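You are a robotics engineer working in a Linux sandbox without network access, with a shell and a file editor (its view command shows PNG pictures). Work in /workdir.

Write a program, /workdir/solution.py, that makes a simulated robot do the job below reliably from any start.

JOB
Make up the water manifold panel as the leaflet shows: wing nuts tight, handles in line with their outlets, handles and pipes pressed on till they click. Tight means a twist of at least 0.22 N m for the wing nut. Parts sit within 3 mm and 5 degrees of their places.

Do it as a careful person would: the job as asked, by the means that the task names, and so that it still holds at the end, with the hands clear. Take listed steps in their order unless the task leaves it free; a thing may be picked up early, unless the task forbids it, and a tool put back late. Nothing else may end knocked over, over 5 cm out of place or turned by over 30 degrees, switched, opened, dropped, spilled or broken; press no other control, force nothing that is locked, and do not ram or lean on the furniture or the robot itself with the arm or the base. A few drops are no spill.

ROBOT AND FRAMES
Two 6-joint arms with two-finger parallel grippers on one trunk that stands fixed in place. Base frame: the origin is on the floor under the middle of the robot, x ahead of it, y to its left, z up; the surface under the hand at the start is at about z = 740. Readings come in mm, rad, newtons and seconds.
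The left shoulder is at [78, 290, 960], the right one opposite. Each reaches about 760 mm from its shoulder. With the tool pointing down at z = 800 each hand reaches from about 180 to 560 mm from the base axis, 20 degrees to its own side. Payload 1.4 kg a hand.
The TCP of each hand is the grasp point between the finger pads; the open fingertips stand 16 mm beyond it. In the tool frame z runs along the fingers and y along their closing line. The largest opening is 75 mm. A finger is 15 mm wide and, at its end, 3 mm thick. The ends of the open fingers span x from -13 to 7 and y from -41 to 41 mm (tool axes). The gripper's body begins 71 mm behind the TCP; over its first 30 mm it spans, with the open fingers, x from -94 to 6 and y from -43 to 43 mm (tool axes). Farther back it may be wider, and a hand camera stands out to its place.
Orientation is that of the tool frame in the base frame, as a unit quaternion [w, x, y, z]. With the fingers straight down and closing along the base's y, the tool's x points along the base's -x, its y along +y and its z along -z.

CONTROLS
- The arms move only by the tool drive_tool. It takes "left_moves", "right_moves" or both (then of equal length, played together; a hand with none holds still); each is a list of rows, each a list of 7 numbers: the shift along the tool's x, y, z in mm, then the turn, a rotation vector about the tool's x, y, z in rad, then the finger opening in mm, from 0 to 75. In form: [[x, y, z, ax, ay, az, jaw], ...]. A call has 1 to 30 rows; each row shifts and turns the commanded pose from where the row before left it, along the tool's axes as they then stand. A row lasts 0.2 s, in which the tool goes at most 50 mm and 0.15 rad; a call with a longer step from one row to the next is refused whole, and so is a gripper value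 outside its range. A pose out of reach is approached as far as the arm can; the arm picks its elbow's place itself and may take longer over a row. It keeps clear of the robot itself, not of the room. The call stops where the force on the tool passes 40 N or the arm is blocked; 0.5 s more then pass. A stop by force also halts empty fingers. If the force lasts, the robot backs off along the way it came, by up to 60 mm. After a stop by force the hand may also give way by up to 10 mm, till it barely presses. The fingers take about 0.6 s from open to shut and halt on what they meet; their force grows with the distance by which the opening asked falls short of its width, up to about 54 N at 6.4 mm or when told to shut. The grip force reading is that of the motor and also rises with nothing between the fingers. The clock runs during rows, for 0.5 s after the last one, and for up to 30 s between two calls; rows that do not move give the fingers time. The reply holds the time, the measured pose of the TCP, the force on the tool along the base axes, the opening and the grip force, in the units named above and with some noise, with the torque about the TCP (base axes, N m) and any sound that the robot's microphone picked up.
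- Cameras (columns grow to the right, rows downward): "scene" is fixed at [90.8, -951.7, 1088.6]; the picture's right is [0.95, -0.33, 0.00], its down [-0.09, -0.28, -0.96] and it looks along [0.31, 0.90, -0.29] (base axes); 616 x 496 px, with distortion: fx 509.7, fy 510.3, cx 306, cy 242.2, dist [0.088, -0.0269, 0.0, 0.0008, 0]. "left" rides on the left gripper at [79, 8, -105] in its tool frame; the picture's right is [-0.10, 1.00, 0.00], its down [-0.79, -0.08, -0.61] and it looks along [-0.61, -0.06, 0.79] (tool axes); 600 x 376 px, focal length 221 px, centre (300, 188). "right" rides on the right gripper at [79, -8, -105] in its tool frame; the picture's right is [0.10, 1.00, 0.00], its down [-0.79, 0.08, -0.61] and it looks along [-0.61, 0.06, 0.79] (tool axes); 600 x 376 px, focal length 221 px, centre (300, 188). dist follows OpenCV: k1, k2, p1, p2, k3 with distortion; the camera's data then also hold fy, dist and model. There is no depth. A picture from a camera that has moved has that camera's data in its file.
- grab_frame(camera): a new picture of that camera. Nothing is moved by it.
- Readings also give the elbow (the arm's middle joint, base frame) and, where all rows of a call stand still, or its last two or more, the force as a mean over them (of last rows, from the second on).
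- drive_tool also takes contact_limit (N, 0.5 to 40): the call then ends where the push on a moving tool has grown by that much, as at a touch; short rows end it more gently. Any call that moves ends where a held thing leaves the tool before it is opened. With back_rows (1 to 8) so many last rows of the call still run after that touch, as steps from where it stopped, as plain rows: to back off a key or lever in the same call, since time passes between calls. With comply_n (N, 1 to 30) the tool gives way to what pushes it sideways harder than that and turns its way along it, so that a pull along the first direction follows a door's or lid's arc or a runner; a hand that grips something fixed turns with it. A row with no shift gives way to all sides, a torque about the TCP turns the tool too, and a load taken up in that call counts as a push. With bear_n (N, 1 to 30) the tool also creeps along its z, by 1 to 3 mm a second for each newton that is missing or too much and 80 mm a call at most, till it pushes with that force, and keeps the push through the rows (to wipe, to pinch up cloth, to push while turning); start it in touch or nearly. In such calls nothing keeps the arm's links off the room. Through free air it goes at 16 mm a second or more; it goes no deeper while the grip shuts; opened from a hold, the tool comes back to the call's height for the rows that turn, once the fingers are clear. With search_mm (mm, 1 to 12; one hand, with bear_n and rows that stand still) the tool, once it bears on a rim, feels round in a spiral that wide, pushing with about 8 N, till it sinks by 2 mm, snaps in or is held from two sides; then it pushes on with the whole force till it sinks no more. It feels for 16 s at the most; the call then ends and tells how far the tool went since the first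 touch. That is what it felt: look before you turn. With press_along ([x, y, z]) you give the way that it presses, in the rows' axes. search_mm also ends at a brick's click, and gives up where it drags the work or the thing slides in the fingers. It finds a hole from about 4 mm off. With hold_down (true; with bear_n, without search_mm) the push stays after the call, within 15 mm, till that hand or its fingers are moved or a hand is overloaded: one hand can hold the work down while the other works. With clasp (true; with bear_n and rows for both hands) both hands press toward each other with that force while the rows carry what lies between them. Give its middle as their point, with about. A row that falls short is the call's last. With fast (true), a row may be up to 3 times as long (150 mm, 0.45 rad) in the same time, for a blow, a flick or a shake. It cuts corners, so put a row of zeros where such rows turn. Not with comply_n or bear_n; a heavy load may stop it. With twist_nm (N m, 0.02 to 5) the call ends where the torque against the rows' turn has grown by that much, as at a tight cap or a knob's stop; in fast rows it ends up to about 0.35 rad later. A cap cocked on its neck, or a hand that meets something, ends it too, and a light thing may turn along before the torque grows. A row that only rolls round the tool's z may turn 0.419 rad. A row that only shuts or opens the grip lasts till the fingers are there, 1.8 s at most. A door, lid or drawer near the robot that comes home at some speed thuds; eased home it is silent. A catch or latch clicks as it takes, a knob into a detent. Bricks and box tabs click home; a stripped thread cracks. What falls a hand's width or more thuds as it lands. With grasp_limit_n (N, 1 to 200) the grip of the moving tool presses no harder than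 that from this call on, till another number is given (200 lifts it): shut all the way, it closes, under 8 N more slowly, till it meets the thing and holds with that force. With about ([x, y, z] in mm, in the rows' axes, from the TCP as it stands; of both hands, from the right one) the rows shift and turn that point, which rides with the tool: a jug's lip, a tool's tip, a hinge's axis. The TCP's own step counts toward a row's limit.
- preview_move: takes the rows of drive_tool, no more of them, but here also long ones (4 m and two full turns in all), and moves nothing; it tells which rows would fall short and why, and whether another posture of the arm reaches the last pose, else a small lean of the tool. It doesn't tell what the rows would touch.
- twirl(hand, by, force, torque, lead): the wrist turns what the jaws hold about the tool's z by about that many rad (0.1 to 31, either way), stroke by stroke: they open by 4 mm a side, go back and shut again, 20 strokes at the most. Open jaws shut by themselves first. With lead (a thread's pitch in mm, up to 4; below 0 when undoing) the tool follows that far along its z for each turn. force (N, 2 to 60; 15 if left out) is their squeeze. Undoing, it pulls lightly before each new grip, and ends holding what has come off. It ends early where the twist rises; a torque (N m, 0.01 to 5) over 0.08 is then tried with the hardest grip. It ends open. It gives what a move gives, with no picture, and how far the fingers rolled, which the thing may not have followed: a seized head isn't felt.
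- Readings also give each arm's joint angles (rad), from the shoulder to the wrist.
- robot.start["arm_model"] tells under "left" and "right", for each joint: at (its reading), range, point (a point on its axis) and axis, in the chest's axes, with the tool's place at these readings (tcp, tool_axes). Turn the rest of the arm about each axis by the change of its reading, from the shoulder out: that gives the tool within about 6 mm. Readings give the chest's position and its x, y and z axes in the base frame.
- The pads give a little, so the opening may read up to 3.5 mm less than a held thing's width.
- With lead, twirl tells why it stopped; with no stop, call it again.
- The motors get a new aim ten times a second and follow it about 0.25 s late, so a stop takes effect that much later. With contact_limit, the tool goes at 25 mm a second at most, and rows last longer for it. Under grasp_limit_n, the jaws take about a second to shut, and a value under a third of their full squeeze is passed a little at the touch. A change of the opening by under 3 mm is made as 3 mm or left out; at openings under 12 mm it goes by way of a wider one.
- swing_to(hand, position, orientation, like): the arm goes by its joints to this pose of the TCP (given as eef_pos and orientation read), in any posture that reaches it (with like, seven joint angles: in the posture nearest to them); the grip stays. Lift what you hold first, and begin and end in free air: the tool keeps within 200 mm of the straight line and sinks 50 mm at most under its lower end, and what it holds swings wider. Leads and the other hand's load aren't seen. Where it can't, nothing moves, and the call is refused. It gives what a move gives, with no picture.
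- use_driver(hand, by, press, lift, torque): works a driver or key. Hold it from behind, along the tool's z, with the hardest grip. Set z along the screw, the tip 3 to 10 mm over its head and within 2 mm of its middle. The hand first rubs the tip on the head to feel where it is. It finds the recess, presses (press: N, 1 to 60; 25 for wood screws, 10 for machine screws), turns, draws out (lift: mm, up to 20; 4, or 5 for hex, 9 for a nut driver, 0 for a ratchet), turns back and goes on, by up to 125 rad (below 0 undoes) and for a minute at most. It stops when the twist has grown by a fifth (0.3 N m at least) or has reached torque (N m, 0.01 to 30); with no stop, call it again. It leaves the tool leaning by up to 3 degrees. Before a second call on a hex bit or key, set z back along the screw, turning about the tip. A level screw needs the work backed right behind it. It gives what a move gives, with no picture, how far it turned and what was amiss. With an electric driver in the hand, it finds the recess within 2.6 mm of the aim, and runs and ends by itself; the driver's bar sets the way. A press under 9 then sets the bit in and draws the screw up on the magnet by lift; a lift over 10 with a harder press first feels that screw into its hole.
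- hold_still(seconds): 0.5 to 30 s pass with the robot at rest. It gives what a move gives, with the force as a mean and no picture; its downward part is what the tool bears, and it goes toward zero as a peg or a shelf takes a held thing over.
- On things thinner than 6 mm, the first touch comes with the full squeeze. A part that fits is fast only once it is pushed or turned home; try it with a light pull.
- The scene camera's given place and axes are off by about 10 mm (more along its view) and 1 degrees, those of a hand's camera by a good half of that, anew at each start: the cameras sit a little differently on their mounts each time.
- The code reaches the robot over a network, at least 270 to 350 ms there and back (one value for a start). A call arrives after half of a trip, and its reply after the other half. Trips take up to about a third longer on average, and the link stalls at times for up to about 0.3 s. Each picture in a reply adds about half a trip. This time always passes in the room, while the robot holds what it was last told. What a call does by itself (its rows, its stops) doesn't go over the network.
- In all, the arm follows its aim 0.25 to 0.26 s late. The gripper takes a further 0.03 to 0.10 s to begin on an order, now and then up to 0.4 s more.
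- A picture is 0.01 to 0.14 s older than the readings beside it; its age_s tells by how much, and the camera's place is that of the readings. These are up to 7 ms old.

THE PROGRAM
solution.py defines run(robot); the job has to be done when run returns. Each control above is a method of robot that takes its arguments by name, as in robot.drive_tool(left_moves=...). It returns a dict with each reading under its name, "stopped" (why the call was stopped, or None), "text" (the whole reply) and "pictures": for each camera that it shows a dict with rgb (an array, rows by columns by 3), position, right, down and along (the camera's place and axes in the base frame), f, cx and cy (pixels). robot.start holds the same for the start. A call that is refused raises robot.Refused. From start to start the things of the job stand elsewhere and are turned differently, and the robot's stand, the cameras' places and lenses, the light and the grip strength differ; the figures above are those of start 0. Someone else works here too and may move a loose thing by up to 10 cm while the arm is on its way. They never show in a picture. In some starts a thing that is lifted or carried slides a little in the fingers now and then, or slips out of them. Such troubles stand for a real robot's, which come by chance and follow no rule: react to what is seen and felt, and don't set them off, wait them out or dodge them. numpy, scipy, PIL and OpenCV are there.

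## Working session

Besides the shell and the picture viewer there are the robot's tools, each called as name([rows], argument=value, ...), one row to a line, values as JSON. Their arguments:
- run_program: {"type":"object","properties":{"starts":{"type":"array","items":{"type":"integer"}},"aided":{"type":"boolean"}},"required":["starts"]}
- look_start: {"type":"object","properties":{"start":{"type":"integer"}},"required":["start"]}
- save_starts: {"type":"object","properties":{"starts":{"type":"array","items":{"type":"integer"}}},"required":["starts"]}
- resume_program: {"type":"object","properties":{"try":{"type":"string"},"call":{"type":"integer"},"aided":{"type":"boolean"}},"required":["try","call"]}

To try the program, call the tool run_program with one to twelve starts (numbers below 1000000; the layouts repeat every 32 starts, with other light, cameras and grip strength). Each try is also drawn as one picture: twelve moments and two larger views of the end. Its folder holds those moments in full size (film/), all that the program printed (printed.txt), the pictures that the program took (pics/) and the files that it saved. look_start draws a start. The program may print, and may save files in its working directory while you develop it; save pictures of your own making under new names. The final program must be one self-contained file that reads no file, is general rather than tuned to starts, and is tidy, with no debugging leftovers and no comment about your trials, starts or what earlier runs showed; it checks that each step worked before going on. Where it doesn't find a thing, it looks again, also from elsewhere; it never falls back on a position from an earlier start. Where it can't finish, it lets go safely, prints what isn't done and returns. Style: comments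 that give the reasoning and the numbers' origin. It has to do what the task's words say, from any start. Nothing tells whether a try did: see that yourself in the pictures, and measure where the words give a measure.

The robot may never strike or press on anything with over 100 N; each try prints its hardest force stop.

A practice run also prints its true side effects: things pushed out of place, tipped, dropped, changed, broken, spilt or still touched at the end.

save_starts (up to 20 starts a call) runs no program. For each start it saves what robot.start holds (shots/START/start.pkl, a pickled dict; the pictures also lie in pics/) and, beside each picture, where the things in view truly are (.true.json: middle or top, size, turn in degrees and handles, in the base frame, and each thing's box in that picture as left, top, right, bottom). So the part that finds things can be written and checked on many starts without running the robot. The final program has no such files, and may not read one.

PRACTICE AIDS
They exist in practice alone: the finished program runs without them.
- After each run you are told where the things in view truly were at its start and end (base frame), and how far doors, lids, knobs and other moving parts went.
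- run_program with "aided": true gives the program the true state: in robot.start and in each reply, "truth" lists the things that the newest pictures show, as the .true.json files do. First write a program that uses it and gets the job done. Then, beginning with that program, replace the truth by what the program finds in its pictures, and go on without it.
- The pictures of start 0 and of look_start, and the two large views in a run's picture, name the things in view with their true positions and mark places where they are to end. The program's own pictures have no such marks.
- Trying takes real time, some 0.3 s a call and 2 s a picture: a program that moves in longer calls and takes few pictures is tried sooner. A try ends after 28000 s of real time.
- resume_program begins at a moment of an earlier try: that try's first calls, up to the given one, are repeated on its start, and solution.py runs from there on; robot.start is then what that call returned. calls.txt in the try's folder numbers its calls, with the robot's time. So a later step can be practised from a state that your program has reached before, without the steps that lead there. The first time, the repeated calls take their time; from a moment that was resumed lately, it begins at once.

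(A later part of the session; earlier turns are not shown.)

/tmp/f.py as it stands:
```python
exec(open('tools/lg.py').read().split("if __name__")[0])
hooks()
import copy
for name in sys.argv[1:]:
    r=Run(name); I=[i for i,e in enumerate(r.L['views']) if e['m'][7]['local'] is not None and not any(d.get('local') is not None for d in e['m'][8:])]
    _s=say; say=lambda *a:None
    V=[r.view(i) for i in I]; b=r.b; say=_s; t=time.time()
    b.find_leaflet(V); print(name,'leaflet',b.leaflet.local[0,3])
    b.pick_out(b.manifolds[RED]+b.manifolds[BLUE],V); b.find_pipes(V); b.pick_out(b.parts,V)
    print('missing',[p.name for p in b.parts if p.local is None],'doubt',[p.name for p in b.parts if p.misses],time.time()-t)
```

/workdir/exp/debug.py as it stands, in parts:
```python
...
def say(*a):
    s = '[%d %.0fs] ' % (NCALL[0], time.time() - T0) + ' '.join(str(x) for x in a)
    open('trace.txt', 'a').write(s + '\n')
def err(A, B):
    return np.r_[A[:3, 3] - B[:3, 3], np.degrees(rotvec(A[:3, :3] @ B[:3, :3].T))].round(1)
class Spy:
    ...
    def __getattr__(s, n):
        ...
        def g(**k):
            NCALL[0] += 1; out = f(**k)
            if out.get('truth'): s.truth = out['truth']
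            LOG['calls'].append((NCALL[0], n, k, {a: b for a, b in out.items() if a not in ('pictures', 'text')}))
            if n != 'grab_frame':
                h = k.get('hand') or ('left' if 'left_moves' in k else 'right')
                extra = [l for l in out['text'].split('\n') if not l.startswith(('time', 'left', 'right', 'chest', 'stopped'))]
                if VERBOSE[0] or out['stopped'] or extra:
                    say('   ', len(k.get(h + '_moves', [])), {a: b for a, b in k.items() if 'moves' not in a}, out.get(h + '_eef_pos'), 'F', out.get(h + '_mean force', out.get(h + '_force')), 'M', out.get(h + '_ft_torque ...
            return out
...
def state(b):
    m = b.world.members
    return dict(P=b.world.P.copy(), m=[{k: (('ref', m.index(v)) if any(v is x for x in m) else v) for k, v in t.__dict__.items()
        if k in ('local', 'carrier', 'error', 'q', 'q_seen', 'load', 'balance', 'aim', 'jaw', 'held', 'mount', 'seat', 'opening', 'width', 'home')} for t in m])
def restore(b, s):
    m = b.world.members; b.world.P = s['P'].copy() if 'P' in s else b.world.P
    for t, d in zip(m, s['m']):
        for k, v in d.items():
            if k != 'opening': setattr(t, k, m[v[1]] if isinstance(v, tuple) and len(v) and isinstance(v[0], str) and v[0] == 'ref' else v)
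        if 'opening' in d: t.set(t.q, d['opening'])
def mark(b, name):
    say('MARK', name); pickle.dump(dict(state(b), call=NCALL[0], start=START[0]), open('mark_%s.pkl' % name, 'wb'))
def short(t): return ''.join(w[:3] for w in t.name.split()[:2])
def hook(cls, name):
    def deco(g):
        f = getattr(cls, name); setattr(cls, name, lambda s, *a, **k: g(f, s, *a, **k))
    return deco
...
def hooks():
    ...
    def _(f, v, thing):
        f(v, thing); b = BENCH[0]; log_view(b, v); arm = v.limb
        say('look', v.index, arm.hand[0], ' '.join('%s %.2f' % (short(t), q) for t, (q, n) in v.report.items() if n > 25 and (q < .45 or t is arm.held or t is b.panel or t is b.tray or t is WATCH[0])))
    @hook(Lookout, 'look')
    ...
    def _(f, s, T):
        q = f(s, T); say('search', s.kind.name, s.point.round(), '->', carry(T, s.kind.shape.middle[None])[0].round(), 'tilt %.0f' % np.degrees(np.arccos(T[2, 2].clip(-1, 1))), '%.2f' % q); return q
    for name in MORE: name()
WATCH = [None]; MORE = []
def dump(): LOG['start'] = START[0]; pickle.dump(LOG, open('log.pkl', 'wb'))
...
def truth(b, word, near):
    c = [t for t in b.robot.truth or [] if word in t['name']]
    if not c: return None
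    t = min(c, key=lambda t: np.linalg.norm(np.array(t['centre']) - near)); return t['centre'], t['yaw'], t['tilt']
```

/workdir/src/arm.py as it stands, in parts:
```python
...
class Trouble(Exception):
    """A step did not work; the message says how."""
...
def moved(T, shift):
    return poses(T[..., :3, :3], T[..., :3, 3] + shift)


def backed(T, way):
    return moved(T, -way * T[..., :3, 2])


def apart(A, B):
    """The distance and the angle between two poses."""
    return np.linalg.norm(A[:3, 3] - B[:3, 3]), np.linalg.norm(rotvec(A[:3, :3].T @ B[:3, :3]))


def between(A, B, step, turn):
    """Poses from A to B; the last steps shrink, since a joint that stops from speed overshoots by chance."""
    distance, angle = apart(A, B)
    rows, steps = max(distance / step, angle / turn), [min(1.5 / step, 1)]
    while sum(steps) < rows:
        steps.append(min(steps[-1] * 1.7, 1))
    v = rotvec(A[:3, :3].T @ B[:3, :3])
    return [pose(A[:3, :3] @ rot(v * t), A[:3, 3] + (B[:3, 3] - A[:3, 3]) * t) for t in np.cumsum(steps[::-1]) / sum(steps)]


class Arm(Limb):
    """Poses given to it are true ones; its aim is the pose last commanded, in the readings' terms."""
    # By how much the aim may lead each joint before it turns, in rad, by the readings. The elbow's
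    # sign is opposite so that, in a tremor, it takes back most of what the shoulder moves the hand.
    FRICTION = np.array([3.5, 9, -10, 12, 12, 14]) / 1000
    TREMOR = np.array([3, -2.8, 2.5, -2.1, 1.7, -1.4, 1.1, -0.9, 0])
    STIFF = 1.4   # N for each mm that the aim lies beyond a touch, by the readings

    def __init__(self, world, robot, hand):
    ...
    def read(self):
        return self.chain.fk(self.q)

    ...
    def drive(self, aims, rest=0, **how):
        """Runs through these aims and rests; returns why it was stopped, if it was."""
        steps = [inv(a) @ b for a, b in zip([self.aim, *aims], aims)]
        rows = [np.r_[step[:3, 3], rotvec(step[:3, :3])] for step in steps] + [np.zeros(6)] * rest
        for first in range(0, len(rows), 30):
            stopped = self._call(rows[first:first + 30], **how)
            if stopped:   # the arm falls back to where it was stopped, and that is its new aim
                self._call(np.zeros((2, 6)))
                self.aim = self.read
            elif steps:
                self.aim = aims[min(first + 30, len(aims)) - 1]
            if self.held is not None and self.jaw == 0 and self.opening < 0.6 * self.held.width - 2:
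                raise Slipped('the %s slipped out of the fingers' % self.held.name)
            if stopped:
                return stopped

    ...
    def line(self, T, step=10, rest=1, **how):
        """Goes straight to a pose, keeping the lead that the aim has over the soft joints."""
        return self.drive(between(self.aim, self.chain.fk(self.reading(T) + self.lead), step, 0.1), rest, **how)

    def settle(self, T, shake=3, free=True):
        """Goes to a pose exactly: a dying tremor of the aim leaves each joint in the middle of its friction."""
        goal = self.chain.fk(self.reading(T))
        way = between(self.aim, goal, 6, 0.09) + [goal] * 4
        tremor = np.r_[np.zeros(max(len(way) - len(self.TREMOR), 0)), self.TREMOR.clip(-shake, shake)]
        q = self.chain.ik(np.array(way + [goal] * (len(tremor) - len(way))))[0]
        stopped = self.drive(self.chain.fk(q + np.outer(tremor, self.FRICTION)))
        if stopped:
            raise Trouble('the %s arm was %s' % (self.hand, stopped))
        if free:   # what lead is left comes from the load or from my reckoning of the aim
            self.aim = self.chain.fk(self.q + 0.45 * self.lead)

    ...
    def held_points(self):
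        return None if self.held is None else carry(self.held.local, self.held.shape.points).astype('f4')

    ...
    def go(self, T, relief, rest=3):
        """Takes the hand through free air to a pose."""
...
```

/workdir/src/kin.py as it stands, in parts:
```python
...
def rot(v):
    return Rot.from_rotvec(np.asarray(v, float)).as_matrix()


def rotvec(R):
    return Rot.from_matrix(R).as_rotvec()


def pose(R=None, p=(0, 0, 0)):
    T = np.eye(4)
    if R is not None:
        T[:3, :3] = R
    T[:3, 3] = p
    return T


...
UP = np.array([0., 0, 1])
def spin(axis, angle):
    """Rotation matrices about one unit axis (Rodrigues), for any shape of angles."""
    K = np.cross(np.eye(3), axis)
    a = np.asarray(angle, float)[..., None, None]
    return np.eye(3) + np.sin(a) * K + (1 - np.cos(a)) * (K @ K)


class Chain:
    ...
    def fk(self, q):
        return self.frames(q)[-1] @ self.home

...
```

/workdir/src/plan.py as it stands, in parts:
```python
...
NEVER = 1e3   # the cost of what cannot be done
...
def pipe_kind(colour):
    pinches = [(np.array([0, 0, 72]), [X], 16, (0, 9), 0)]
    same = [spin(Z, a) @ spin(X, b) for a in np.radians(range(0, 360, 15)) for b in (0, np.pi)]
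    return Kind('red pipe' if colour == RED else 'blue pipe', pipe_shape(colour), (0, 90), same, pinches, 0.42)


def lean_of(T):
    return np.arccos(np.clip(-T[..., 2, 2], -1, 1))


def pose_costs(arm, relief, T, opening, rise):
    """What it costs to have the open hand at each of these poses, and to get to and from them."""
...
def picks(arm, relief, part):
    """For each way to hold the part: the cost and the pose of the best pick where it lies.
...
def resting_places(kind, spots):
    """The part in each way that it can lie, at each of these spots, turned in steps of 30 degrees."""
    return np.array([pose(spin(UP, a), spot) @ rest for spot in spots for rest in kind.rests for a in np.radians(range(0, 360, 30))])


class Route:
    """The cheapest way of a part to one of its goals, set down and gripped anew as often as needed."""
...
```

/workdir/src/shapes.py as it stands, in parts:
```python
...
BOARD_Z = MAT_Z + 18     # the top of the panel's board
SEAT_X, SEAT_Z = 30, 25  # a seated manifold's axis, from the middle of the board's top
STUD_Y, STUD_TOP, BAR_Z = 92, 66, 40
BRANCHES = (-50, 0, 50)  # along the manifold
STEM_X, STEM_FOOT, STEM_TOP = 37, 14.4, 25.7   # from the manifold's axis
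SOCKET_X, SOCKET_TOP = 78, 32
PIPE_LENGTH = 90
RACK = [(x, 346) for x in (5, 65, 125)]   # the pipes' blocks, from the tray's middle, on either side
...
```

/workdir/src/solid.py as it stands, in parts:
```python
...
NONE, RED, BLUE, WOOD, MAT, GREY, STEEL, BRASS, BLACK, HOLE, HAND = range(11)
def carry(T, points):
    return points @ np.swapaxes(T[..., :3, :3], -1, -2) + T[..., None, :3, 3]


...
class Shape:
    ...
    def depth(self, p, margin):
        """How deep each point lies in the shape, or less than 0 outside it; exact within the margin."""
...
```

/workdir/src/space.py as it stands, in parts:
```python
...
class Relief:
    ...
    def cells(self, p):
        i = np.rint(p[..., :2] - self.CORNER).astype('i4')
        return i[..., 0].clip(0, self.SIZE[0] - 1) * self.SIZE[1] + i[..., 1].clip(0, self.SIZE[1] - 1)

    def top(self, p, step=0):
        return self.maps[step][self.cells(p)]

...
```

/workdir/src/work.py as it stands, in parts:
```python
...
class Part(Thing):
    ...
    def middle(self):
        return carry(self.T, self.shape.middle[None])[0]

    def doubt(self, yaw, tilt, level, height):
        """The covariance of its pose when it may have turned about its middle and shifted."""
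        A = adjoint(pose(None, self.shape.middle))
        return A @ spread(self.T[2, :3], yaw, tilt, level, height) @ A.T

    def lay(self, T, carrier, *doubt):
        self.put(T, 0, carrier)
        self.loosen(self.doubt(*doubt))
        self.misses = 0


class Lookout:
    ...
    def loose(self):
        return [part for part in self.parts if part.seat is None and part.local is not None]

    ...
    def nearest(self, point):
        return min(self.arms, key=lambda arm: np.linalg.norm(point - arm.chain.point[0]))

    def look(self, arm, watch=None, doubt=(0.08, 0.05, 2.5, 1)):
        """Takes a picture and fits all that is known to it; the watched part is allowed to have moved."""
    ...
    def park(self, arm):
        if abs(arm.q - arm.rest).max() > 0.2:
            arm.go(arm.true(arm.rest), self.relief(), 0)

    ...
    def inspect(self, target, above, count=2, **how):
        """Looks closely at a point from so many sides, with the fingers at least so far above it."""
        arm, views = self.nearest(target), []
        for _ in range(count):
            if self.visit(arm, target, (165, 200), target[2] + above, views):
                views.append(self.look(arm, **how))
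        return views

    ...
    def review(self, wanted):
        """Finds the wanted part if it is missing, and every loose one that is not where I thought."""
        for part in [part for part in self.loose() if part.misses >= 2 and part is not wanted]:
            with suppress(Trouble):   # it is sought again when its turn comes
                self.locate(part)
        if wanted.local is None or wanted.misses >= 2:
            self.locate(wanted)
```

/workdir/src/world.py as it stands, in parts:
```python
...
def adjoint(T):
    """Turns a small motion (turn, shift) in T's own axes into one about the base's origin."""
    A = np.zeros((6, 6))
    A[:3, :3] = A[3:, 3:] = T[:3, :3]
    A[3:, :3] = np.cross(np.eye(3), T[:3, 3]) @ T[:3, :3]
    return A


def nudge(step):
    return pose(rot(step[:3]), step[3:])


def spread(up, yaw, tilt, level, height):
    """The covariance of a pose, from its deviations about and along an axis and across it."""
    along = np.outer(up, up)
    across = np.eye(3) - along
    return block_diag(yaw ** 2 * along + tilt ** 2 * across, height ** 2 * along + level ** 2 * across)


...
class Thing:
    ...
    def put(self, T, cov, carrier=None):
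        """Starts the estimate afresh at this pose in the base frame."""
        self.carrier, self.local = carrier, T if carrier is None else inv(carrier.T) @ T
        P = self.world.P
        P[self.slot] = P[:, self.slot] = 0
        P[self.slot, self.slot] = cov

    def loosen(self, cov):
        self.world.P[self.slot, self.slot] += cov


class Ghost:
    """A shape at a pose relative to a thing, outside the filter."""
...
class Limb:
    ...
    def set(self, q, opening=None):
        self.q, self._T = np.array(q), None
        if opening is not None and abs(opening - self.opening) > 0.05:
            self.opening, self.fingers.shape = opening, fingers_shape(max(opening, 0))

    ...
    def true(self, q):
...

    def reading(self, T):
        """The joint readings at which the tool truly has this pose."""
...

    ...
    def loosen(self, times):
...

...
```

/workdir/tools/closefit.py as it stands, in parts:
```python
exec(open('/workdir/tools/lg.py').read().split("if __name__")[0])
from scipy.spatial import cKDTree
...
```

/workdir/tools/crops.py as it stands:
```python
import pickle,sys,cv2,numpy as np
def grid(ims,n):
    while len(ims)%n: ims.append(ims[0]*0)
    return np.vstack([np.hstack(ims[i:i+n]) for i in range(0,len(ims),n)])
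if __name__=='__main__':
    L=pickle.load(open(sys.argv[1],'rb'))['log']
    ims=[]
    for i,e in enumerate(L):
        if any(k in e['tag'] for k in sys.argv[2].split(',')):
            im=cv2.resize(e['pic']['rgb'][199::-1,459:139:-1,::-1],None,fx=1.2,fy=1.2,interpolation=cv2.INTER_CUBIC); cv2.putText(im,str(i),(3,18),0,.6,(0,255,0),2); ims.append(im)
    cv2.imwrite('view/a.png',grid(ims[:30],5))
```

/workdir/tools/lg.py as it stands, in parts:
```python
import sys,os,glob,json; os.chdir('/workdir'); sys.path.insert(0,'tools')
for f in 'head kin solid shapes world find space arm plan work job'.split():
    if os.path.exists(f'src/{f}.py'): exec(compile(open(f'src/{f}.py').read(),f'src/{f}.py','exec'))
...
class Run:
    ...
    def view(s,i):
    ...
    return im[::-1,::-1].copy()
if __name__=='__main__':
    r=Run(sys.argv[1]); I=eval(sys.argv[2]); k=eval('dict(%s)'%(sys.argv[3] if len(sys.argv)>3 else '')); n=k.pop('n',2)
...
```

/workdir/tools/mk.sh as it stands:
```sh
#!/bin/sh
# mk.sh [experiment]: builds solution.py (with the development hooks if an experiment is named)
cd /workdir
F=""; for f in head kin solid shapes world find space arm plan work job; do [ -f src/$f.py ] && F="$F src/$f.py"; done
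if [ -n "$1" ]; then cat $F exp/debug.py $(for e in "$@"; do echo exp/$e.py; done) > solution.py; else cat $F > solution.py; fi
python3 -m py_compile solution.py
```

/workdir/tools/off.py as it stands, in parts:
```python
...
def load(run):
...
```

```bash
cd /workdir && cat > src/hands.py <<'E'


# ---------------------------------------------------------------- handling

class Hands(Lookout):
    """Takes parts up, turns them by setting them down, and offers them to their seats."""

    def spots(self, part):
        """Free places on the mat to set a part down: one handy for each arm, and one that both reach."""
        relief = self.relief(but=[part])
        level = (abs(relief.height - self.tray.T[2, 3]) < 3).astype('u1')
        p = carry(self.tray.T, np.mgrid[-150:151:10, -380:381:10, 0:1].reshape(3, -1).T)
        free = cv2.distanceTransform(level, cv2.DIST_L2, 3).ravel()[relief.cells(p)] - part.shape.radius
        far = np.array([np.linalg.norm((p - arm.chain.point[0])[:, :2], axis=1) for arm in self.arms])
        spots = []
        for awkward in (*abs(far - 360), far.max(0) - 400):   # 360 mm out, the hand can lean every way
            cost = awkward / 100 + 20 / free.clip(0.01)
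            if free.max() > 3 and all(np.linalg.norm(p[cost.argmin()] - spot) > 40 for spot in spots):
                spots.append(p[cost.argmin()])
        return spots

    def route(self, part, goals, rise, extra=0):
        """Plans the part's way to one of these poses, from which the hand must be able to rise so far."""
        def goal_costs(arm, relief, T, opening):
            return pose_costs(arm, relief, T, opening, rise) + np.reshape(extra, (-1, 1, 1))

        options = {arm: picks(arm, self.relief(arm.other.parked), part) for arm in self.arms}
        reliefs = {arm: self.relief(arm.other.parked, [part]) for arm in self.arms}
        route = Route(part, options, reliefs, goals, goal_costs, self.spots(part))
        if route.cost >= NEVER:
            part.misses = 2
            raise Trouble('I find no way to grip the %s and put it in place' % part.name)
        return route

    def roomy(self, T, width):
        """The opening that keeps the fingers best clear of a part and of its neighbours."""
        relief, openings = self.relief(), np.minimum(width + np.arange(6, 25, 2), 75)
        slack = relief.slack(np.repeat([backed(T, way) for way in (0, 7, 14, 25)], len(openings), 0), np.tile(openings, 4))
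        return openings[(slack.reshape(4, -1).min(0).clip(None, 2) - abs(openings - width - 16) / 100).argmax()]

    def expect(self, part, view):
        share = view.share(part)
        if share is not None and share < self.LOST:
            part.misses = 2
            raise Trouble('the %s is not where I thought' % part.name)

    def take(self, route):
        part, arm, planned = route.part, route.arm, route.part.T
        width = part.kind.width[route.way]
        self.park(arm.other)
        arm.jaw = self.roomy(part.T @ route.pick, width)
        arm.go(backed(part.T @ route.pick, 35), self.relief(arm.other.column))
        part.loosen(part.doubt(0.02, 0.01, 0.7, 0.3))
        for back, shake in (17, 3), (0, 2):
            self.expect(part, self.look(arm, part))
            if np.dot(apart(part.T, planned), (1, part.shape.radius)) > 8:
                raise Trouble('the %s lies otherwise than I planned for' % part.name)
            arm.settle(backed(part.T @ route.pick, back), shake)
        # The jaws centre the part and square it to their pads; the rest of its pose stays as it was.
        off = inv(arm.T) @ part.T @ route.grip
        step = np.r_[rotvec(off[:3, :3]), off[:3, 3]] * [0, 1, 0, 1, 0, 1]
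        arm.grip(0)
        if not -4 < arm.opening - width < 2:   # the pads give by up to 3.5 mm
            part.misses = 2
            raise Trouble('the grip on the %s reads %.1f mm' % (part.name, arm.opening))
        A = adjoint(route.hold)
        part.put(arm.T @ nudge(step) @ inv(route.hold), A @ np.diag(np.array([0.025, 0.025, 0.04, 0.7, 0.4, 0.7]) ** 2) @ A.T, arm)
        part.width, part.home = width, inv(self.tray.T) @ part.T
        arm.held, arm.load = part, part.kind.mass
        arm.line(moved(arm.T, 34 * UP), 8, 2)   # the pipes stand 20 mm deep in their blocks
        self.expect(part, self.look(arm))

    def over(self, arm, place, height):
        """The tool's pose that has the held part so high over a place."""
        T = moved(place @ inv(arm.held.local), height * UP)
        if arm.room(T) < -0.03:
            raise Trouble('the %s has turned in the fingers too far to be put in place' % arm.held.name)
        return T

    def let_go(self, arm, place, carrier, *doubt):
        """Opens, backs off and looks how the part has come to lie; it should be about at that place."""
        part = arm.held
        arm.relax()
        part.lay(place, carrier, *doubt)
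        arm.held, arm.load = None, 0
        arm.grip(self.roomy(arm.T, part.width))
        arm.loosen(1)
        arm.line(backed(arm.T, 35), 9, 3)
        self.expect(part, self.look(arm, part))

    def set_down(self, arm, target, settled):
        """Puts the held part down; both poses are in the tray's axes."""
        arm.go(self.over(arm, self.tray.T @ target, 22), self.relief(arm.other.column))
        self.expect(arm.held, self.look(arm))
        arm.settle(self.over(arm, self.tray.T @ target, 0), 1.7, free=False)
        self.let_go(arm, self.tray.T @ settled, self.tray, 0.1, 0.02, 2.5, 0.5)

    def bring(self, part, seats, rise):
        """Gets the part into a hand that can put it on one of these seats; returns that arm and seat."""
        for _ in range(6):
            self.review(part)
            route = self.route(part, self.panel.T @ np.array(seats), rise)
            stop = inv(self.tray.T) @ [route.target, route.settled]
            self.take(route)
            if route.goal is not None:
                return route.arm, seats[route.goal]
            self.set_down(route.arm, *stop)
        raise Trouble('the %s does not stay as I set it down' % part.name)

    def miss(self, part, seat):
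        """How far a part is from its seat: its shift in the panel's axes, its tilt and its turn in degrees."""
        off = inv(self.panel.T @ seat) @ part.T
        turn = np.degrees([np.arccos(min(off[2, 2], 1)), np.arctan2(off[1, 0], off[0, 0])])
        return seat[:3, :3] @ off[:3, 3], *turn

    def offer(self, arm, seat, mouth):
        """Holds the part in line with its seat, 5 mm over the height at which they would first touch."""
        arm.go(self.over(arm, self.panel.T @ seat, mouth + 24), self.relief(arm.other.column))
        self.expect(arm.held, self.look(arm))
        for height, shake in (11, 3), (5, 2.5), (5, 2):
            arm.settle(self.over(arm, self.panel.T @ seat, mouth + height), shake)
            self.expect(arm.held, self.look(arm))
            shift, tilt, _ = self.miss(arm.held, seat)
            if height == 5 and np.linalg.norm(shift[:2]) < 1.5 and tilt < 2:
                break

    def enter(self, arm, seat, mouth, depth):
        """Lowers the part with a light tremor till it has sunk so deep past the mouth.

        Where it stays on the rim it is lifted, looked at, and tried a little to another side."""
        for peck in range(9):
            aside = spin(UP, 2.4 * peck) @ X * 0.45 * np.sqrt(max(peck - 1, 0) * 2)
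            for beyond in (2, 6):   # the second leans on it with about 8 N
                arm.settle(moved(self.over(arm, self.panel.T @ seat, mouth - depth - beyond), aside), 1.6, free=False)
                if self.miss(arm.held, seat)[0][2] < mouth - depth + 0.5:
                    return
            arm.settle(self.over(arm, self.panel.T @ seat, mouth + 6), 1.6)
            arm.loosen(1)
            self.expect(arm.held, self.look(arm))
        raise Trouble('the %s does not go onto its seat' % arm.held.name)

    def recover(self):
        """Gets the hands clear and empty after a step has gone wrong."""
        for arm in self.arms:
            part = arm.held
            if part is not None and arm.opening < 0.6 * part.width - 2:
                arm.held, arm.load = None, 0
                part.lay(moved(part.T, (self.relief().top(part.middle) + 8 - part.middle[2]) * UP), self.tray, 0.1, 0.1, 2, 2)
                part.misses = 2
            arm.relax()
            arm.loosen(2)
            if arm.held is None and arm.jaw == 0:
                arm.grip(arm.opening + 12)
            if self.relief().slack(arm.T[None], arm.opening, arm.held_points())[0] < 4:
                arm.line(backed(arm.T, 35) if arm.held is None else moved(arm.T, 35 * UP), 8, 3)
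            if arm.held is not None:
                self.put_back(arm)

    def put_back(self, arm):
        """Returns the held part to where it was taken from, feeling for the touch."""
        part = arm.held
        home = self.tray.T @ part.home
        T = home @ inv(part.local)
        arm.go(moved(T, 32 * UP), self.relief(arm.other.column))
        arm.settle(moved(T, 24 * UP))
        arm.line(moved(T, -3 * UP), 3, contact_limit=7)
        with suppress(Trouble):
            self.let_go(arm, home, self.tray, 0.1, 0.05, 2.5, 1)
        part.misses = 2
E
cat > src/job.py <<'E'


# ---------------------------------------------------------------- the job

def seat_at(x, y, z):
    return pose(None, [x, y, z])


class Job(Hands):
    """The leaflet's steps. A part counts as fitted, and gets its seat, only once a picture shows it there."""
    SIDE = {RED: 1, BLUE: -1}   # each manifold's outlets rest on the strip of its colour
    THREAD_Z = 58               # a nut slips this low over the stud's plain tip, by the pictures

    def attempt(self, step, *args):
        for turn in range(7):
            try:
                if turn:
                    self.recover()
                return step(*args)
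            except (Trouble, self.robot.Refused) as trouble:
                print('Trying again:', trouble)
        raise Trouble('I give up after seven tries')

    def free(self, seats):
        taken = [part.seat[:3, 3] for part in self.parts if part.seat is not None]
        return [seat for seat in seats if all(np.linalg.norm(seat[:3, 3] - p) > 3 for p in taken)]

    def check(self, part, seat, shift, height, tilt, turn):
        """Demands that the part lies within these limits of its seat; a doubt is settled from two more sides."""
        for last in False, True:
            off, *angles = self.miss(part, seat)
            if np.linalg.norm(off[:2]) < shift and abs(off[2]) < height and (np.abs(angles) < (tilt, turn)).all() and not part.misses:
                part.seat = seat
                return
            if not last:
                part.loosen(part.doubt(0.03, 0.03, 1, 1))
                self.inspect(part.middle, 30 + part.shape.radius / 2, watch=part)
        raise Trouble('the %s is not right on its seat' % part.name)

    def clear_way(self):
        """Moves small parts aside that lie on the panel, or that no hand could reach once it is built up."""
        built = [Ghost(self.manifolds[colour][0].shape, seat_at(side * SEAT_X, 0, SEAT_Z), self.panel) for colour, side in self.SIDE.items()]
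        built += [Ghost(self.nuts[0].shape, seat_at(0, y, self.THREAD_Z), self.panel) for y in (STUD_Y, -STUD_Y)]
        manifolds = self.manifolds[RED] + self.manifolds[BLUE]
        for part in self.loose():
            outside = (abs(carry(inv(self.panel.T), part.middle[None])[0, :2]) - [130, 135]).max()
            if part in manifolds or outside > 80:
                continue
            self.review(part)
            now, later = (min(cost for arm in self.arms for cost, _ in picks(arm, self.relief(arm.other.parked, *change), part))
                          for change in ((), (manifolds, built)))
            if now < NEVER and (outside < 0 or later > now + 3):
                places = resting_places(part.kind, self.spots(part))
                route = self.route(part, moved(places, 0.5 * UP), 30, 3 * (places[:, 2, 2] < 0.9))
                stop = inv(self.tray.T) @ [route.target, route.settled]
                self.take(route)
                self.set_down(route.arm, *stop)

    def fit_manifold(self, part, side):
        # 8 mm over its seat the round body is still 2 mm clear of the saddles' posts.
        arm, seat = self.bring(part, [seat_at(side * SEAT_X, 0, SEAT_Z)], 40)
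        self.offer(arm, seat, 8)
        self.enter(arm, seat, 8, 7.3)
        self.let_go(arm, self.panel.T @ seat, self.panel, 0.01, 0.015, 1, 1)
        self.check(part, seat, 2.3, 1.2, 1.8, 2)

    def fit_bar(self, part):
        mouth = STUD_TOP - BAR_Z
        arm, seat = self.bring(part, self.free([seat_at(0, y, BAR_Z) for y in (STUD_Y, -STUD_Y)]), mouth + 24)
        self.offer(arm, seat, mouth)
        self.enter(arm, seat, mouth, 5)
        # Its hole has 1 mm of play. It keeps inward till it is below the fence's top, 7.5 mm
        # up, then outward to pass the manifolds' collars, which stand 3.9 mm above the seat.
        for height, outward in (4.5, -1.5), (-1.5, 2.5):
            place = self.panel.T @ moved(seat, outward * np.sign(seat[1, 3]) * Y)
            arm.settle(self.over(arm, place, height), 1.3, free=False)
        self.let_go(arm, self.panel.T @ seat, self.panel, 0.02, 0.04, 0.7, 1.2)
        self.check(part, seat, 2, 1.3, 2.3, 4)

    def start_nut(self, part):
        mouth = STUD_TOP - self.THREAD_Z
        studs = self.free([seat_at(0, y, self.THREAD_Z) for y in (STUD_Y, -STUD_Y)])
        arm, seat = self.bring(part, [stud @ pose(spin(Z, a)) for stud in studs for a in np.radians(range(0, 180, 15))], mouth + 24)
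        self.offer(arm, seat, mouth)
        self.enter(arm, seat, mouth, 4.5)
        arm.relax()
        self.expect(part, self.look(arm))
        shift, tilt, _ = self.miss(part, seat)
        if np.linalg.norm(shift[:2]) > 2.2 or shift[2] > mouth - 3 or tilt > 12:   # let go now, it would fall off
            raise Trouble('the wing nut is not over its stud')
        self.let_go(arm, self.panel.T @ seat, self.panel, 0.15, 0.03, 0.5, 1.2)
        self.check(part, seat, 2, 4, 10, 180)

    def on_stud(self, nut, turn=0):
        """The nut's pose, set true on its stud and turned clockwise so far along the thread of 1 mm pitch."""
        L = inv(self.panel.T) @ nut.T
        return self.panel.T @ pose(spin(Z, np.arctan2(L[1, 0], L[0, 0]) - turn), [*nut.seat[:2, 3], L[2, 3] - turn / 2 / np.pi])

    def plan_stroke(self, nut):
        """The arm, the grip and the turns of the longest stroke about the stud, leaning if it is far."""
        turns, kind, plans = np.arange(24) * 0.14, nut.kind, []
        T = np.array([self.on_stud(nut, turn) for turn in turns])[:, None, None] @ kind.grips
        for arm in self.arms:
            costs = pose_costs(arm, self.relief(arm.other.parked, [nut]), T, self.NUT_CLEAR, 20).reshape(len(turns), -1)
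            able = np.cumprod(costs < NEVER, 0)
            count = able.sum(0)
            worth = 0.14 * count - 0.3 * (costs * able).sum(0) / count.clip(1) - 0.1 * np.repeat(kind.depth - 8, len(kind.same))
            # Only the hold across the wings' tips is sure to carry the full twist.
            worth += 0.5 * np.repeat(kind.width > 30, len(kind.same)) - 0.3 * (arm is not self.nearest(nut.middle)) - NEVER * (count < 4)
            k = worth.argmax()
            plans.append((worth[k], arm, k // len(kind.same), kind.grips.reshape(-1, 4, 4)[k], turns[1:count[k]]))
        worth, *plan = max(plans, key=lambda plan: plan[0])
        if worth < -NEVER / 2:
            raise Trouble('no hand can turn the wing nut')
        return plan

    NUT_CLEAR = 50   # the opening that leaves 6 mm beside the wings' tips
    TWIST = 0.3      # N m: the job wants 0.22, and the stop comes some 0.07 later

    def stroke(self, nut):
        """Turns the nut by one stroke; returns how far, and whether the twist ended it."""
        arm, way, grip, turns = self.plan_stroke(nut)
        self.park(arm.other)
        arm.jaw = self.NUT_CLEAR
        arm.go(backed(self.on_stud(nut) @ grip, 20), self.relief(arm.other.column))
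        self.expect(nut, self.look(arm, nut, (0.3, 0.02, 0.5, 1)))
        arm.settle(self.on_stud(nut) @ grip, 2.5)
        arm.grip(0)
        if not -4 < arm.opening - nut.kind.width[way] < 2:
            raise Trouble('the grip on the wing nut reads %.1f mm' % arm.opening)
        start, hold = arm.T, inv(self.on_stud(nut)) @ arm.T
        stopped = arm.follow([self.on_stud(nut, turn) @ hold for turn in turns], twist_nm=self.TWIST)
        turned = (0.5 - rotvec(arm.T[:3, :3] @ start[:3, :3].T)[2]) % (2 * np.pi) - 0.5
        nut.lay(self.on_stud(nut, turned), self.panel, 0.1, 0.01, 0.3, 0.4)
        self.panel.loosen(spread(Z, 0.004, 0, 0.7, 0))
        arm.relax()
        arm.grip(self.NUT_CLEAR)
        arm.loosen(1)
        arm.line(backed(arm.T, 28), 9)
        return turned, 'twist' in str(stopped)

    def tighten(self, nut):
        """It is tight when it lies on the bar and the twist has ended two strokes in a row, the second at once."""
        was_stopped = False
        for _ in range(45):
            turned, stopped = self.stroke(nut)
            if stopped and was_stopped and turned < 0.9 and (inv(self.panel.T) @ nut.T)[2, 3] < BAR_Z + 12 + 2:
                nut.tight = True
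                return
            was_stopped = stopped
        raise Trouble('the wing nut does not get tight')

    def press_on(self, part, seats, mouth):
        """Fits a handle or a pipe: presses it straight down in steps of about 7 N till it clicks."""
        arm, seat = self.bring(part, self.free(seats), mouth + 24)
        self.offer(arm, seat, mouth)
        arm.sounds = ''
        self.enter(arm, seat, mouth, 4)
        for _ in range(16):
            room = 35 - arm.push   # at 40 N the robot would back off and pull the part out again
            if 'snap' in arm.sounds or room < 2 or arm.drive([moved(arm.aim, -min(room / arm.STIFF, 5) * UP)], 3):
                break
        self.panel.loosen(spread(Z, 0.004, 0, 0.7, 0))
        self.let_go(arm, self.panel.T @ seat, self.panel, 0.04, 0.015, 0.5, 1.2)
        if 'snap' not in arm.sounds:
            raise Trouble('the %s has not clicked' % part.name)
        self.check(part, seat, 2, 2.2, 4, 3.5 if part.shape.radius < 30 else 180)

    def build(self):
        self.attempt(self.survey)
        far_first = sorted(self.SIDE.items(), key=lambda item: -item[1] * self.panel.T[0, 0])   # so as not to reach over
        for colour, side in far_first:
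            self.attempt(self.clear_way)
            self.attempt(self.fit_manifold, self.manifolds[colour][0], side)
        for bar in self.bars:
            self.attempt(self.fit_bar, bar)
        for nut in self.nuts:
            self.attempt(self.start_nut, nut)
            self.attempt(self.tighten, nut)
        for colour, side in far_first:
            seats = [seat_at(side * (SEAT_X + STEM_X), y, SEAT_Z + STEM_FOOT) for y in BRANCHES]
            for handle in self.handles[colour]:
                self.attempt(self.press_on, handle, seats, STEM_TOP - STEM_FOOT)
        for colour, side in far_first:
            seats = [seat_at(side * (SEAT_X + SOCKET_X), y, SEAT_Z + SOCKET_TOP - SOCKET_DEPTH) for y in BRANCHES]
            for pipe in self.pipes[colour]:
                self.attempt(self.press_on, pipe, seats, SOCKET_DEPTH)

    def finish(self):
        self.recover()
        for arm in self.arms:
            self.park(arm)


def run(robot):
    job = Job(robot)
    for step in job.build, lambda: job.attempt(job.finish):
        try:
            step()
        except Trouble as trouble:
            print(trouble)
    undone = [part.name + ' not fitted' for part in job.parts if part.seat is None]
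    undone += ['wing nut not tight' for nut in job.nuts if not nut.tight]
    print('Not done: ' + ', '.join(undone) if undone else 'The panel is made up.')
E
python3 - <<'E'
p='/workdir/src/shapes.py'; s=open(p).read()
s=s.replace("SOCKET_X, SOCKET_TOP = 78, 32","SOCKET_X, SOCKET_TOP, SOCKET_DEPTH = 78, 32, 20"); open(p,'w').write(s)
p='/workdir/src/arm.py'; s=open(p).read()
s=s.replace('''    def settle(self''','''    def follow(self, way, **how):
        """Moves along a curve from where it stands; the aim leads each joint by its friction, so that it keeps to it."""
        q = np.array([self.q] + [self.reading(T) for T in way])
        leads = 0.8 * abs(self.FRICTION) * np.tanh(np.gradient(q, axis=0) / 0.004)
        leads[0] *= 0.5
        aims = []
        for aim in self.chain.fk(q + leads):
            last = aims[-1] if aims else self.aim
            aims += between(last, aim, 20, 0.1)[-2:] if apart(last, aim)[1] > 0.148 else [aim]
        return self.drive(aims, 1, **how)

    def relax(self):
        """Takes the aim back to where the tool is, so that it no longer pushes."""
        if abs(self.lead / self.FRICTION).max() > 1:
            self.drive(between(self.aim, self.read, 12, 0.1), 1)

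    def settle(self''')
open(p,'w').write(s)
E
sed -i 's/plan work job/plan work hands job/' tools/mk.sh tools/lg.py; grep -h "twist" runs/016_start0/trace.txt | head -3 | cut -c1-400
```

```text
[251 248s]     drive_tool 11 {'twist_nm': 0.12} [441.4, -224.9, 852.4] F [3.6, -0.8, 2.9] M [-0.24, -0.57, 0.12] o 36.3  
[257 269s]     drive_tool 11 {'twist_nm': 0.12} [442.4, -223.3, 852.2] F [3.2, 0.4, 1.8] M [-0.09, -0.6, 0.09] o 36.4  
[263 291s]     drive_tool 11 {'twist_nm': 0.12} [442.4, -224.6, 851.8] F [2.4, 1.3, 0.2] M [-0.03, -0.63, 0.16] o 36.3  
```

```bash
cd /workdir && python3 - <<'E'
import pickle,glob
S=set()
for f in glob.glob('runs/01[2-8]*/log.pkl'):
    try: L=pickle.load(open(f,'rb'))
    except Exception as e: continue
    for c in L.get('calls',[]):
        r=c[-1]
        if isinstance(r,dict) and r.get('stopped'): S.add(r['stopped'][:250])
        if isinstance(r,dict) and r.get('heard'): S.add('HEARD '+str(r['heard']))
print(*S,sep='\n')
p='/workdir/src/arm.py'; s=open(p).read()
a=s.index("def between("); b=s.index("class Arm(")
s=s[:a]+'''def blend(A, B, shares):
    v = rotvec(A[:3, :3].T @ B[:3, :3])
    return [pose(A[:3, :3] @ rot(v * t), A[:3, 3] + (B[:3, 3] - A[:3, 3]) * t) for t in shares]


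def between(A, B, step, turn):
    """Poses from A to B; the last steps shrink, since a joint that stops from speed overshoots by chance."""
    distance, angle = apart(A, B)
    rows, steps = max(distance / step, angle / turn), [min(1.5 / step, 1)]
    while sum(steps) < rows:
        steps.append(min(steps[-1] * 1.7, 1))
    return blend(A, B, np.cumsum(steps[::-1]) / sum(steps))


'''+s[b:]
s=s.replace('''        steps = [inv(a) @ b for a, b in zip([self.aim, *aims], aims)]
''','''        pairs, aims = list(zip([self.aim, *aims], aims)), []
        for a, b in pairs:   # a row may go 50 mm and 0.15 rad
            aims += blend(a, b, np.linspace(0, 1, int(max(np.divide(apart(a, b), (49, 0.149)))) + 2)[1:])
        steps = [inv(a) @ b for a, b in zip([self.aim, *aims], aims)]
''')
s=s.replace('''        aims = []
        for aim in self.chain.fk(q + leads):
            last = aims[-1] if aims else self.aim
            aims += between(last, aim, 20, 0.1)[-2:] if apart(last, aim)[1] > 0.148 else [aim]
        return self.drive(aims, 1, **how)
''','''        return self.drive(self.chain.fk(q + leads), 1, **how)
''')
open(p,'w').write(s)
p='/workdir/src/job.py'; s=open(p).read()
s=s.replace("np.arange(24) * 0.14","np.arange(25) * 0.135").replace("worth = 0.14 * count","worth = turns[1] * count")
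open(p,'w').write(s)
E
```

```text
the grip shut on nothing
stopped in row 3 (right hand): the held thing left the tool; the commanded pose is now the measured one
HEARD snap
stopped in row 3 (right hand): the torque grew by the amount asked; the commanded pose is now the measured one
```

```bash
cd /workdir && python3 - <<'E'
p='/workdir/src/job.py'; s=open(p).read()
s=s.replace("'twist' in str(stopped)","'torque' in str(stopped)")
a=s.index("    def build(self):"); b=s.index("    def finish(self):")
s=s[:a]+'''    def steps(self):
        """The steps that are still to be done, in the leaflet's order."""
        def unfitted(parts):
            return [part for part in parts if part.seat is None]

        far_first = sorted(self.SIDE.items(), key=lambda item: -item[1] * self.panel.T[0, 0])   # so as not to reach over
        for colour, side in far_first:
            for manifold in unfitted(self.manifolds[colour]):
                yield self.clear_way,
                yield self.fit_manifold, manifold, side
        for bar in unfitted(self.bars):
            yield self.fit_bar, bar
        for nut in self.nuts:
            if nut.seat is None:
                yield self.start_nut, nut
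            if not nut.tight:
                yield self.tighten, nut
        for parts, x, z, mouth in ((self.handles, STEM_X, STEM_FOOT, STEM_TOP - STEM_FOOT),
                                   (self.pipes, SOCKET_X, SOCKET_TOP - SOCKET_DEPTH, SOCKET_DEPTH)):
            for colour, side in far_first:
                for part in unfitted(parts[colour]):
                    yield self.press_on, part, [seat_at(side * (SEAT_X + x), y, SEAT_Z + z) for y in BRANCHES], mouth

    def build(self):
        self.attempt(self.survey)
        for step in self.steps():
            self.attempt(*step)

'''+s[b:]
open(p,'w').write(s)
p='/workdir/exp/debug.py'; s=open(p).read()
s=s.replace("'opening', 'width', 'home')} for t in m])","'opening', 'width', 'home', 'misses', 'tight')} for t in m], leaflet=b.leaflet.local.copy())")
s=s.replace("    m = b.world.members; b.world.P =","    if 'leaflet' in s: b.leaflet.local = s['leaflet']\n    m = b.world.members; b.world.P =")
s=s.replace("say('look', v.index","say(' look', v.index").replace("if n > 25 and (q < .45 or t is arm.held or t is b.panel or t is b.tray or t is WATCH[0])))","if n > 25 and (q < .45 and t.name != 'fingers' or t is arm.held or t is b.panel or t is WATCH[0])), *[f(b, arm) for f in NOTE])")
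s=s.replace("WATCH = [None]; MORE = []","WATCH = [None]; MORE = []; NOTE = []")
s=s.replace("if VERBOSE[0] or out['stopped'] or extra:","if VERBOSE[0] or out['stopped'] or extra:")
s=s.replace("def run(robot):","RUN = run\ndef run(robot):").replace("say('search'","say(' search'")
s=s.replace("    t = min(c, key=lambda t: np.linalg.norm(np.array(t['centre']) - near)); return t['centre'], t['yaw'], t['tilt']","    t = min(c, key=lambda t: np.linalg.norm(np.array(t['centre']) - near)); return t['centre'], t['yaw'], t['tilt']")
open(p,'w').write(s)
E
cat > exp/full.py <<'E'
_print = print; SEAT = [None]; NSTEP = [0]; TROUBLES = []
def rel(b, part):
    """truth of the part in the true panel's frame (middle), yaw and tilt"""
    T = b.robot.truth or []; P = [t for t in T if 'panel' in t['name']]
    if P: b.true_panel = P[0]
    if not hasattr(b, 'true_panel'): return ''
    P = b.true_panel; words = part.name.split(); c = [t for t in T if all(w in t['name'] for w in words)]
    if not c: return ''
    R = spin(UP, np.radians(P['yaw'] + 90)); mine = carry(inv(b.panel.T), part.middle[None])[0]
    f = lambda t: (np.array(t['centre']) - [*P['centre'][:2], 772]) @ R
    t = min(c, key=lambda t: np.linalg.norm(f(t) - mine))
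    return 'true-est %s yaw %d tilt %d' % ((f(t) - mine).round(1), (t['yaw'] - P['yaw'] + 90) % 180 - 90, t['tilt']) if np.linalg.norm(f(t) - mine) < 30 else 'true?'
def ms(b, part, seat): s, t, y = b.miss(part, seat); return '%s t%.1f y%.1f' % (s.round(1), t, y)
def job_hooks():
    global print
    def print(*a):
        say('PRINT', *a); TROUBLES.append(' '.join(map(str, a)).replace('Trying again: ', '')[:70])
    NOTE.append(lambda b, arm: (ms(b, arm.held, SEAT[0]) + ' ' + rel(b, arm.held)) if arm.held is not None and SEAT[0] is not None else rel(b, WATCH[0] or arm.held) if WATCH[0] or arm.held else '')
    @hook(Job, 'attempt')
    def _(f, b, step, *a):
        say('STEP', step.__name__, *[x.name for x in a[:1]]); f(b, step, *a)
        if step.__name__ not in ('clear_way', 'finish'): NSTEP[0] += 1; mark(b, '%02d' % NSTEP[0]); dump()
    @hook(Hands, 'route')
    def _(f, b, part, *a):
        t = time.time(); r = f(b, part, *a)
        say('ROUTE', part.name, part.middle.round(), 'tilt %.0f cost %.1f' % (np.degrees(np.arccos(part.T[2, 2].clip(-1, 1))), r.cost), r.arm.hand, 'w', part.kind.width[r.way], 'd', part.kind.depth[r.way], 'lean', np.degrees([lean_of(part.T @ r.pick), lean_of(r.target @ r.hold)]).round(), 'goal', r.goal, r.target[:3, 3].round(), '%.0fs' % (time.time() - t)); return r
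    @hook(Hands, 'take')
    def _(f, b, r): SEAT[0] = None; ROUTE[0] = r; f(b, r); ROUTE[0] = None
    @hook(Arm, 'grip')
    def _(f, a, o):
        r = ROUTE[0]; e = err(a.T, r.part.T @ r.pick) if r and o == 0 else None; f(a, o)
        if e is not None: say(' grip', e, a.opening)
    @hook(Hands, 'offer')
    def _(f, b, arm, seat, mouth): SEAT[0] = seat; f(b, arm, seat, mouth)
    @hook(Arm, 'settle')
    def _(f, a, T, shake=3, free=True):
        f(a, T, shake, free)
        if not free: say(' down', ms(BENCH[0], a.held, SEAT[0]) if SEAT[0] is not None else err(a.T, T), 'F', a.reply[a.hand + '_force'])
    @hook(Arm, 'drive')
    def _(f, a, aims, rest=0, **how):
        out = f(a, aims, rest, **how)
        if len(aims) == 1 and rest == 3 and a.held is not None: say(' press', ms(BENCH[0], a.held, SEAT[0]), 'F', a.reply.get(a.hand + '_mean force'), 'lead', (a.aim[:3, 3] - a.read[:3, 3]).round(1), a.sounds)
        return out
    @hook(Job, 'check')
    def _(f, b, part, seat, *a): say('CHECK', part.name, ms(b, part, seat), rel(b, part)); f(b, part, seat, *a)
    @hook(Job, 'plan_stroke')
    def _(f, b, nut):
        p = f(b, nut); PLAN[0] = '%s w%.0f d%.0f lean %.0f plan %.2f' % (p[0].hand[0], nut.kind.width[p[1]], nut.kind.depth[p[1]], np.degrees(lean_of(nut.T @ p[2])), p[3][-1]); return p
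    @hook(Job, 'stroke')
    def _(f, b, nut):
        out = f(b, nut); say('STROKE', PLAN[0], '%.2f' % out[0], out[1], 'z %.1f' % (inv(b.panel.T) @ nut.T)[2, 3], FOLLOW[0]); return out
    @hook(Arm, 'follow')
    def _(f, a, way, **how):
        out = f(a, way, **how); FOLLOW[0] = 'F %s M %s' % (a.reply[a.hand + '_force'], a.reply[a.hand + '_ft_torque']); return out
ROUTE = [None]; PLAN = [None]; FOLLOW = [None]
MORE.append(job_hooks)
def experiment(robot):
    try: RUN(robot)
    finally: _print(len(TROUBLES) - 1, 'troubles:', '; '.join(TROUBLES[:6] + TROUBLES[6:][-2:]))
E
tools/mk.sh full && cat > tools/plantest.py <<'E'
exec(open("/workdir/tools/lg.py").read().split("if __na"+"me")[0])
def truth_of(n):
    out={}
    for f in sorted(glob.glob(f'shots/{n}/pics/*.true.json')):
        for t in json.load(open(f))['things']: out[(t['name'],tuple(t['centre']))]=t
    return list(out.values())
Zr=lambda a: rot(UP*np.radians(a))
def true_pose(t):
    n,p,y=t['name'],np.array(t['centre']),t['yaw']; col=RED if 'red' in n or 'hot' in n else BLUE
    if 'panel' in n: return 'panel',pose(Zr(y+90),[*p[:2],BOARD_Z])
    if 'manifold' in n: k=1 if col==RED else -1; R=Zr(y+90*k); return n,pose(R,[*(p-R@[36*k,6.3,0])[:2],773])
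    if 'bar' in n: return n,pose(Zr(y+90),[*p[:2],754])
    if 'handle' in n: R=Zr(y+90)@rot([np.radians(t['tilt']),0,0]); return n.replace('valve ',''),pose(R,p-R@[0,0,9])
    if 'nut' in n: R=Zr(y)@rot([np.radians(t['tilt']),0,0]); return n,pose(R,p-R@[0,0,10])
    return n.replace(' stub',''),pose(None,p-[0,0,45])
class Fake:
    Refused=KeyError
    def __init__(s,n): s.start=pickle.load(open(f'shots/{n}/start.pkl','rb'))
def setup(b,n):
    tr=[true_pose(t) for t in truth_of(n)]; left=list(b.parts); c=spread(UP,.01,.01,1,1)
    for p in b.parts: p.local=None; p.carrier=None; p.seat=None; p.tight=False; p.misses=0
    rp=sorted([T[:3,3] for m,T in tr if m=='red pipe'],key=lambda p:p[0]); d=rp[-1]-rp[0]; R=rot(UP*np.arctan2(d[1],d[0]))
    b.tray.put(pose(R,rp[0]-R@[5,-346,0]),c); b.leaflet.local[0,3]=211
    for m,T in tr:
        if m=='panel': b.panel.put(T,c)
        elif 'pipe' not in m: p=[p for p in left if p.name==m][0]; left.remove(p); p.put(T,c)
    for s,col in ((1,BLUE),(-1,RED)):
        for p,(x,y) in zip(b.pipes[col],RACK): p.put(b.tray.T@pose(None,[x,s*y,0]),c)
OUT=[]
class Dry(Job):
    def review(s,p):
        if p.local is None: raise Trouble('hidden')
    def take(s,r):
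        OUT.append('%s%.0f%s%d>%d'%(short(r.part)[-3:-2].upper(),r.cost,r.arm.hand[0],np.degrees(lean_of(r.part.T@r.pick)),np.degrees(lean_of(r.target@r.hold)))+('' if r.goal is not None else '~')) if r.cost>LIMIT else 0
        r.part.lay(r.settled,s.panel,.01,.01,1,1); s.moving=r.part
    def set_down(s,*a): pass
    def offer(s,arm,seat,m): s.moving.seat=seat; raise StopIteration
    def tighten(s,nut):
        if nut.seat is None: return
        tot=0;n=0
        while tot<13*np.pi and n<8:
            arm,way,grip,turns=s.plan_stroke(nut); nut.lay(s.on_stud(nut,turns[-1]),s.panel,.01,.01,1,1); tot+=turns[-1]; n+=1
            if n==3: nut.local[2,3]=53
        OUT.append('[%s %.1f w%d l%d]'%(arm.hand[0],tot/n,nut.kind.width[way],np.degrees(lean_of(nut.T@grip))))
if __name__=='__main__':
  b=None; LIMIT=float(sys.argv[2])
  for n in eval(sys.argv[1]):
    if n==14: continue
    if b is None: b=Dry(Fake(n))
    setup(b,n); OUT.clear(); t=time.time()
    for step,*a in b.steps():
        k=len(OUT)
        try: step(*a)
        except StopIteration: pass
        except Trouble as e:
            if 'hidden' not in str(e): OUT.append('!!!%s %s %s'%(step.__name__,a[0].name if a else '',a[0].middle.round() if a else e))
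        if step.__name__=='clear_way' and len(OUT)>k: OUT.append('(aside)')
    print(n,b.panel.T[:2,3].round(),'%.0fs'%(time.time()-t),' '.join(OUT),flush=True)
E
(OMP_NUM_THREADS=1 timeout 560 python3 tools/plantest.py '[0,28,2,18]' 0 > /tmp/o1 2>&1 & OMP_NUM_THREADS=1 timeout 560 python3 tools/plantest.py '[15,5,4,3]' 0 > /tmp/o2 2>&1; wait; cat /tmp/o1 /tmp/o2)
```

```text
0 [ 440. -133.] 43s M1r10>10 M2r14>14 B2r0>0 B3l9>9 N6r19>69 [r 2.9 w37 l10] N6l29>59 [r 3.1 w14 l0] H1r10>10 H21r9>9~ H16r29>45~ H7r27>59 H2r10>10 H12l14>69 H17l16>52~ H1r0>0 P2r10>10 P2r19>19 P3r30>30 P2l10>10 P2l19>19 P3l30>30
28 [540. -90.] 25s M3r14>14 M6r41>41 B2r9>9 B3l19>19 N2r0>0 [r 2.8 w37 l10] N6l19>69 [l 1.6 w37 l40] H3r30>30 H4r30>30 H8r40>40 H2r19>19 H3l30>30 P4r40>40 P5r50>50 P6r50>50 P2l10>10 P3l30>30 P4l40>40
2 [ 379. -256.] 31s H1r0>0 N5r0>0 (aside) M2r0>0 M2r10>10 B2r0>0 B2r0>0 N7r20>70 [r 3.2 w37 l10] N6r40>50 [r 3.2 w37 l0] H1r10>10 H2r0>0 H1r0>0 H1r0>0 H1r0>0 P1r0>0 P2r0>0 P2r19>19 P2r10>10 P2r19>19 P4l40>40
18 [ 440. -190.] 41s M1r10>10 M2r10>10 B2r0>0 B3r9>9 N12r22>70 [r 3.2 w37 l10] N2r10>10 [r 3.2 w37 l0] H1r0>0 H2r10>10 H2r10>10 H24r31>25~ H8l17>69 H8l2>0~ H1r0>0 P2r10>10 P2r10>10 P3r30>30 P2l19>19 P3l30>30 P4l40>40
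15 [ 543. -153.] 31s M2r14>14 M3r22>22 B2r0>0 B4r30>30 N6r29>59 [r 1.4 w14 l30] N6r39>50 [r 3.1 w37 l10] H8r0>0~ H3r30>30 H3r30>30 !!!press_on red handle [ 550. -515.  763.] H1r10>10 H2r10>10 P4r40>40 P4r40>40 P5r50>50 P3l30>30 P4l40>40 P5l50>50
5 [ 509. -185.] 31s M3r14>14 M1r0>0 B5r19>20 B3r20>20 N5r29>59 [r 2.9 w37 l10] N4r30>30 [r 3.0 w37 l10] H2r19>20 H2r19>20 H1r0>0 H2r10>10 H12r0>3~ H7l26>59 P5r40>40 P6r50>50 P8l59>59 P1r0>0 P3r30>30 P4r40>40
4 [ 484. -126.] 34s H8r35>30 (aside) M2r19>19 M3r22>22 B2r0>0 B3l19>19 N3r1>0 [r 3.2 w37 l0] N3l19>19 [r 1.6 w37 l19] H2r19>19 H2r19>19 H3r19>19 H3r11>10 H1r0>0 P3r30>30 P3r30>30 P4r40>40 P2l10>10 P3l30>30 P4l40>40
3 [ 393. -240.] 41s H1r0>0 (aside) M1r10>10 M2r10>10 B2r0>0 B2r0>0 N13r10>10~ N6r29>59 [r 3.1 w14 l0] N12r10>10~ N6r29>59 [r 3.1 w37 l0] H1r0>0 H1r0>0 H8r9>10~ H1r0>0 H1r0>0 H1r0>0 P1r10>10 P2r0>0 P2r19>19 P2r10>10 P3l30>30 P4r40>40
```

```bash
cd /workdir
tools/mk.sh full
```

```text
(no output)
```

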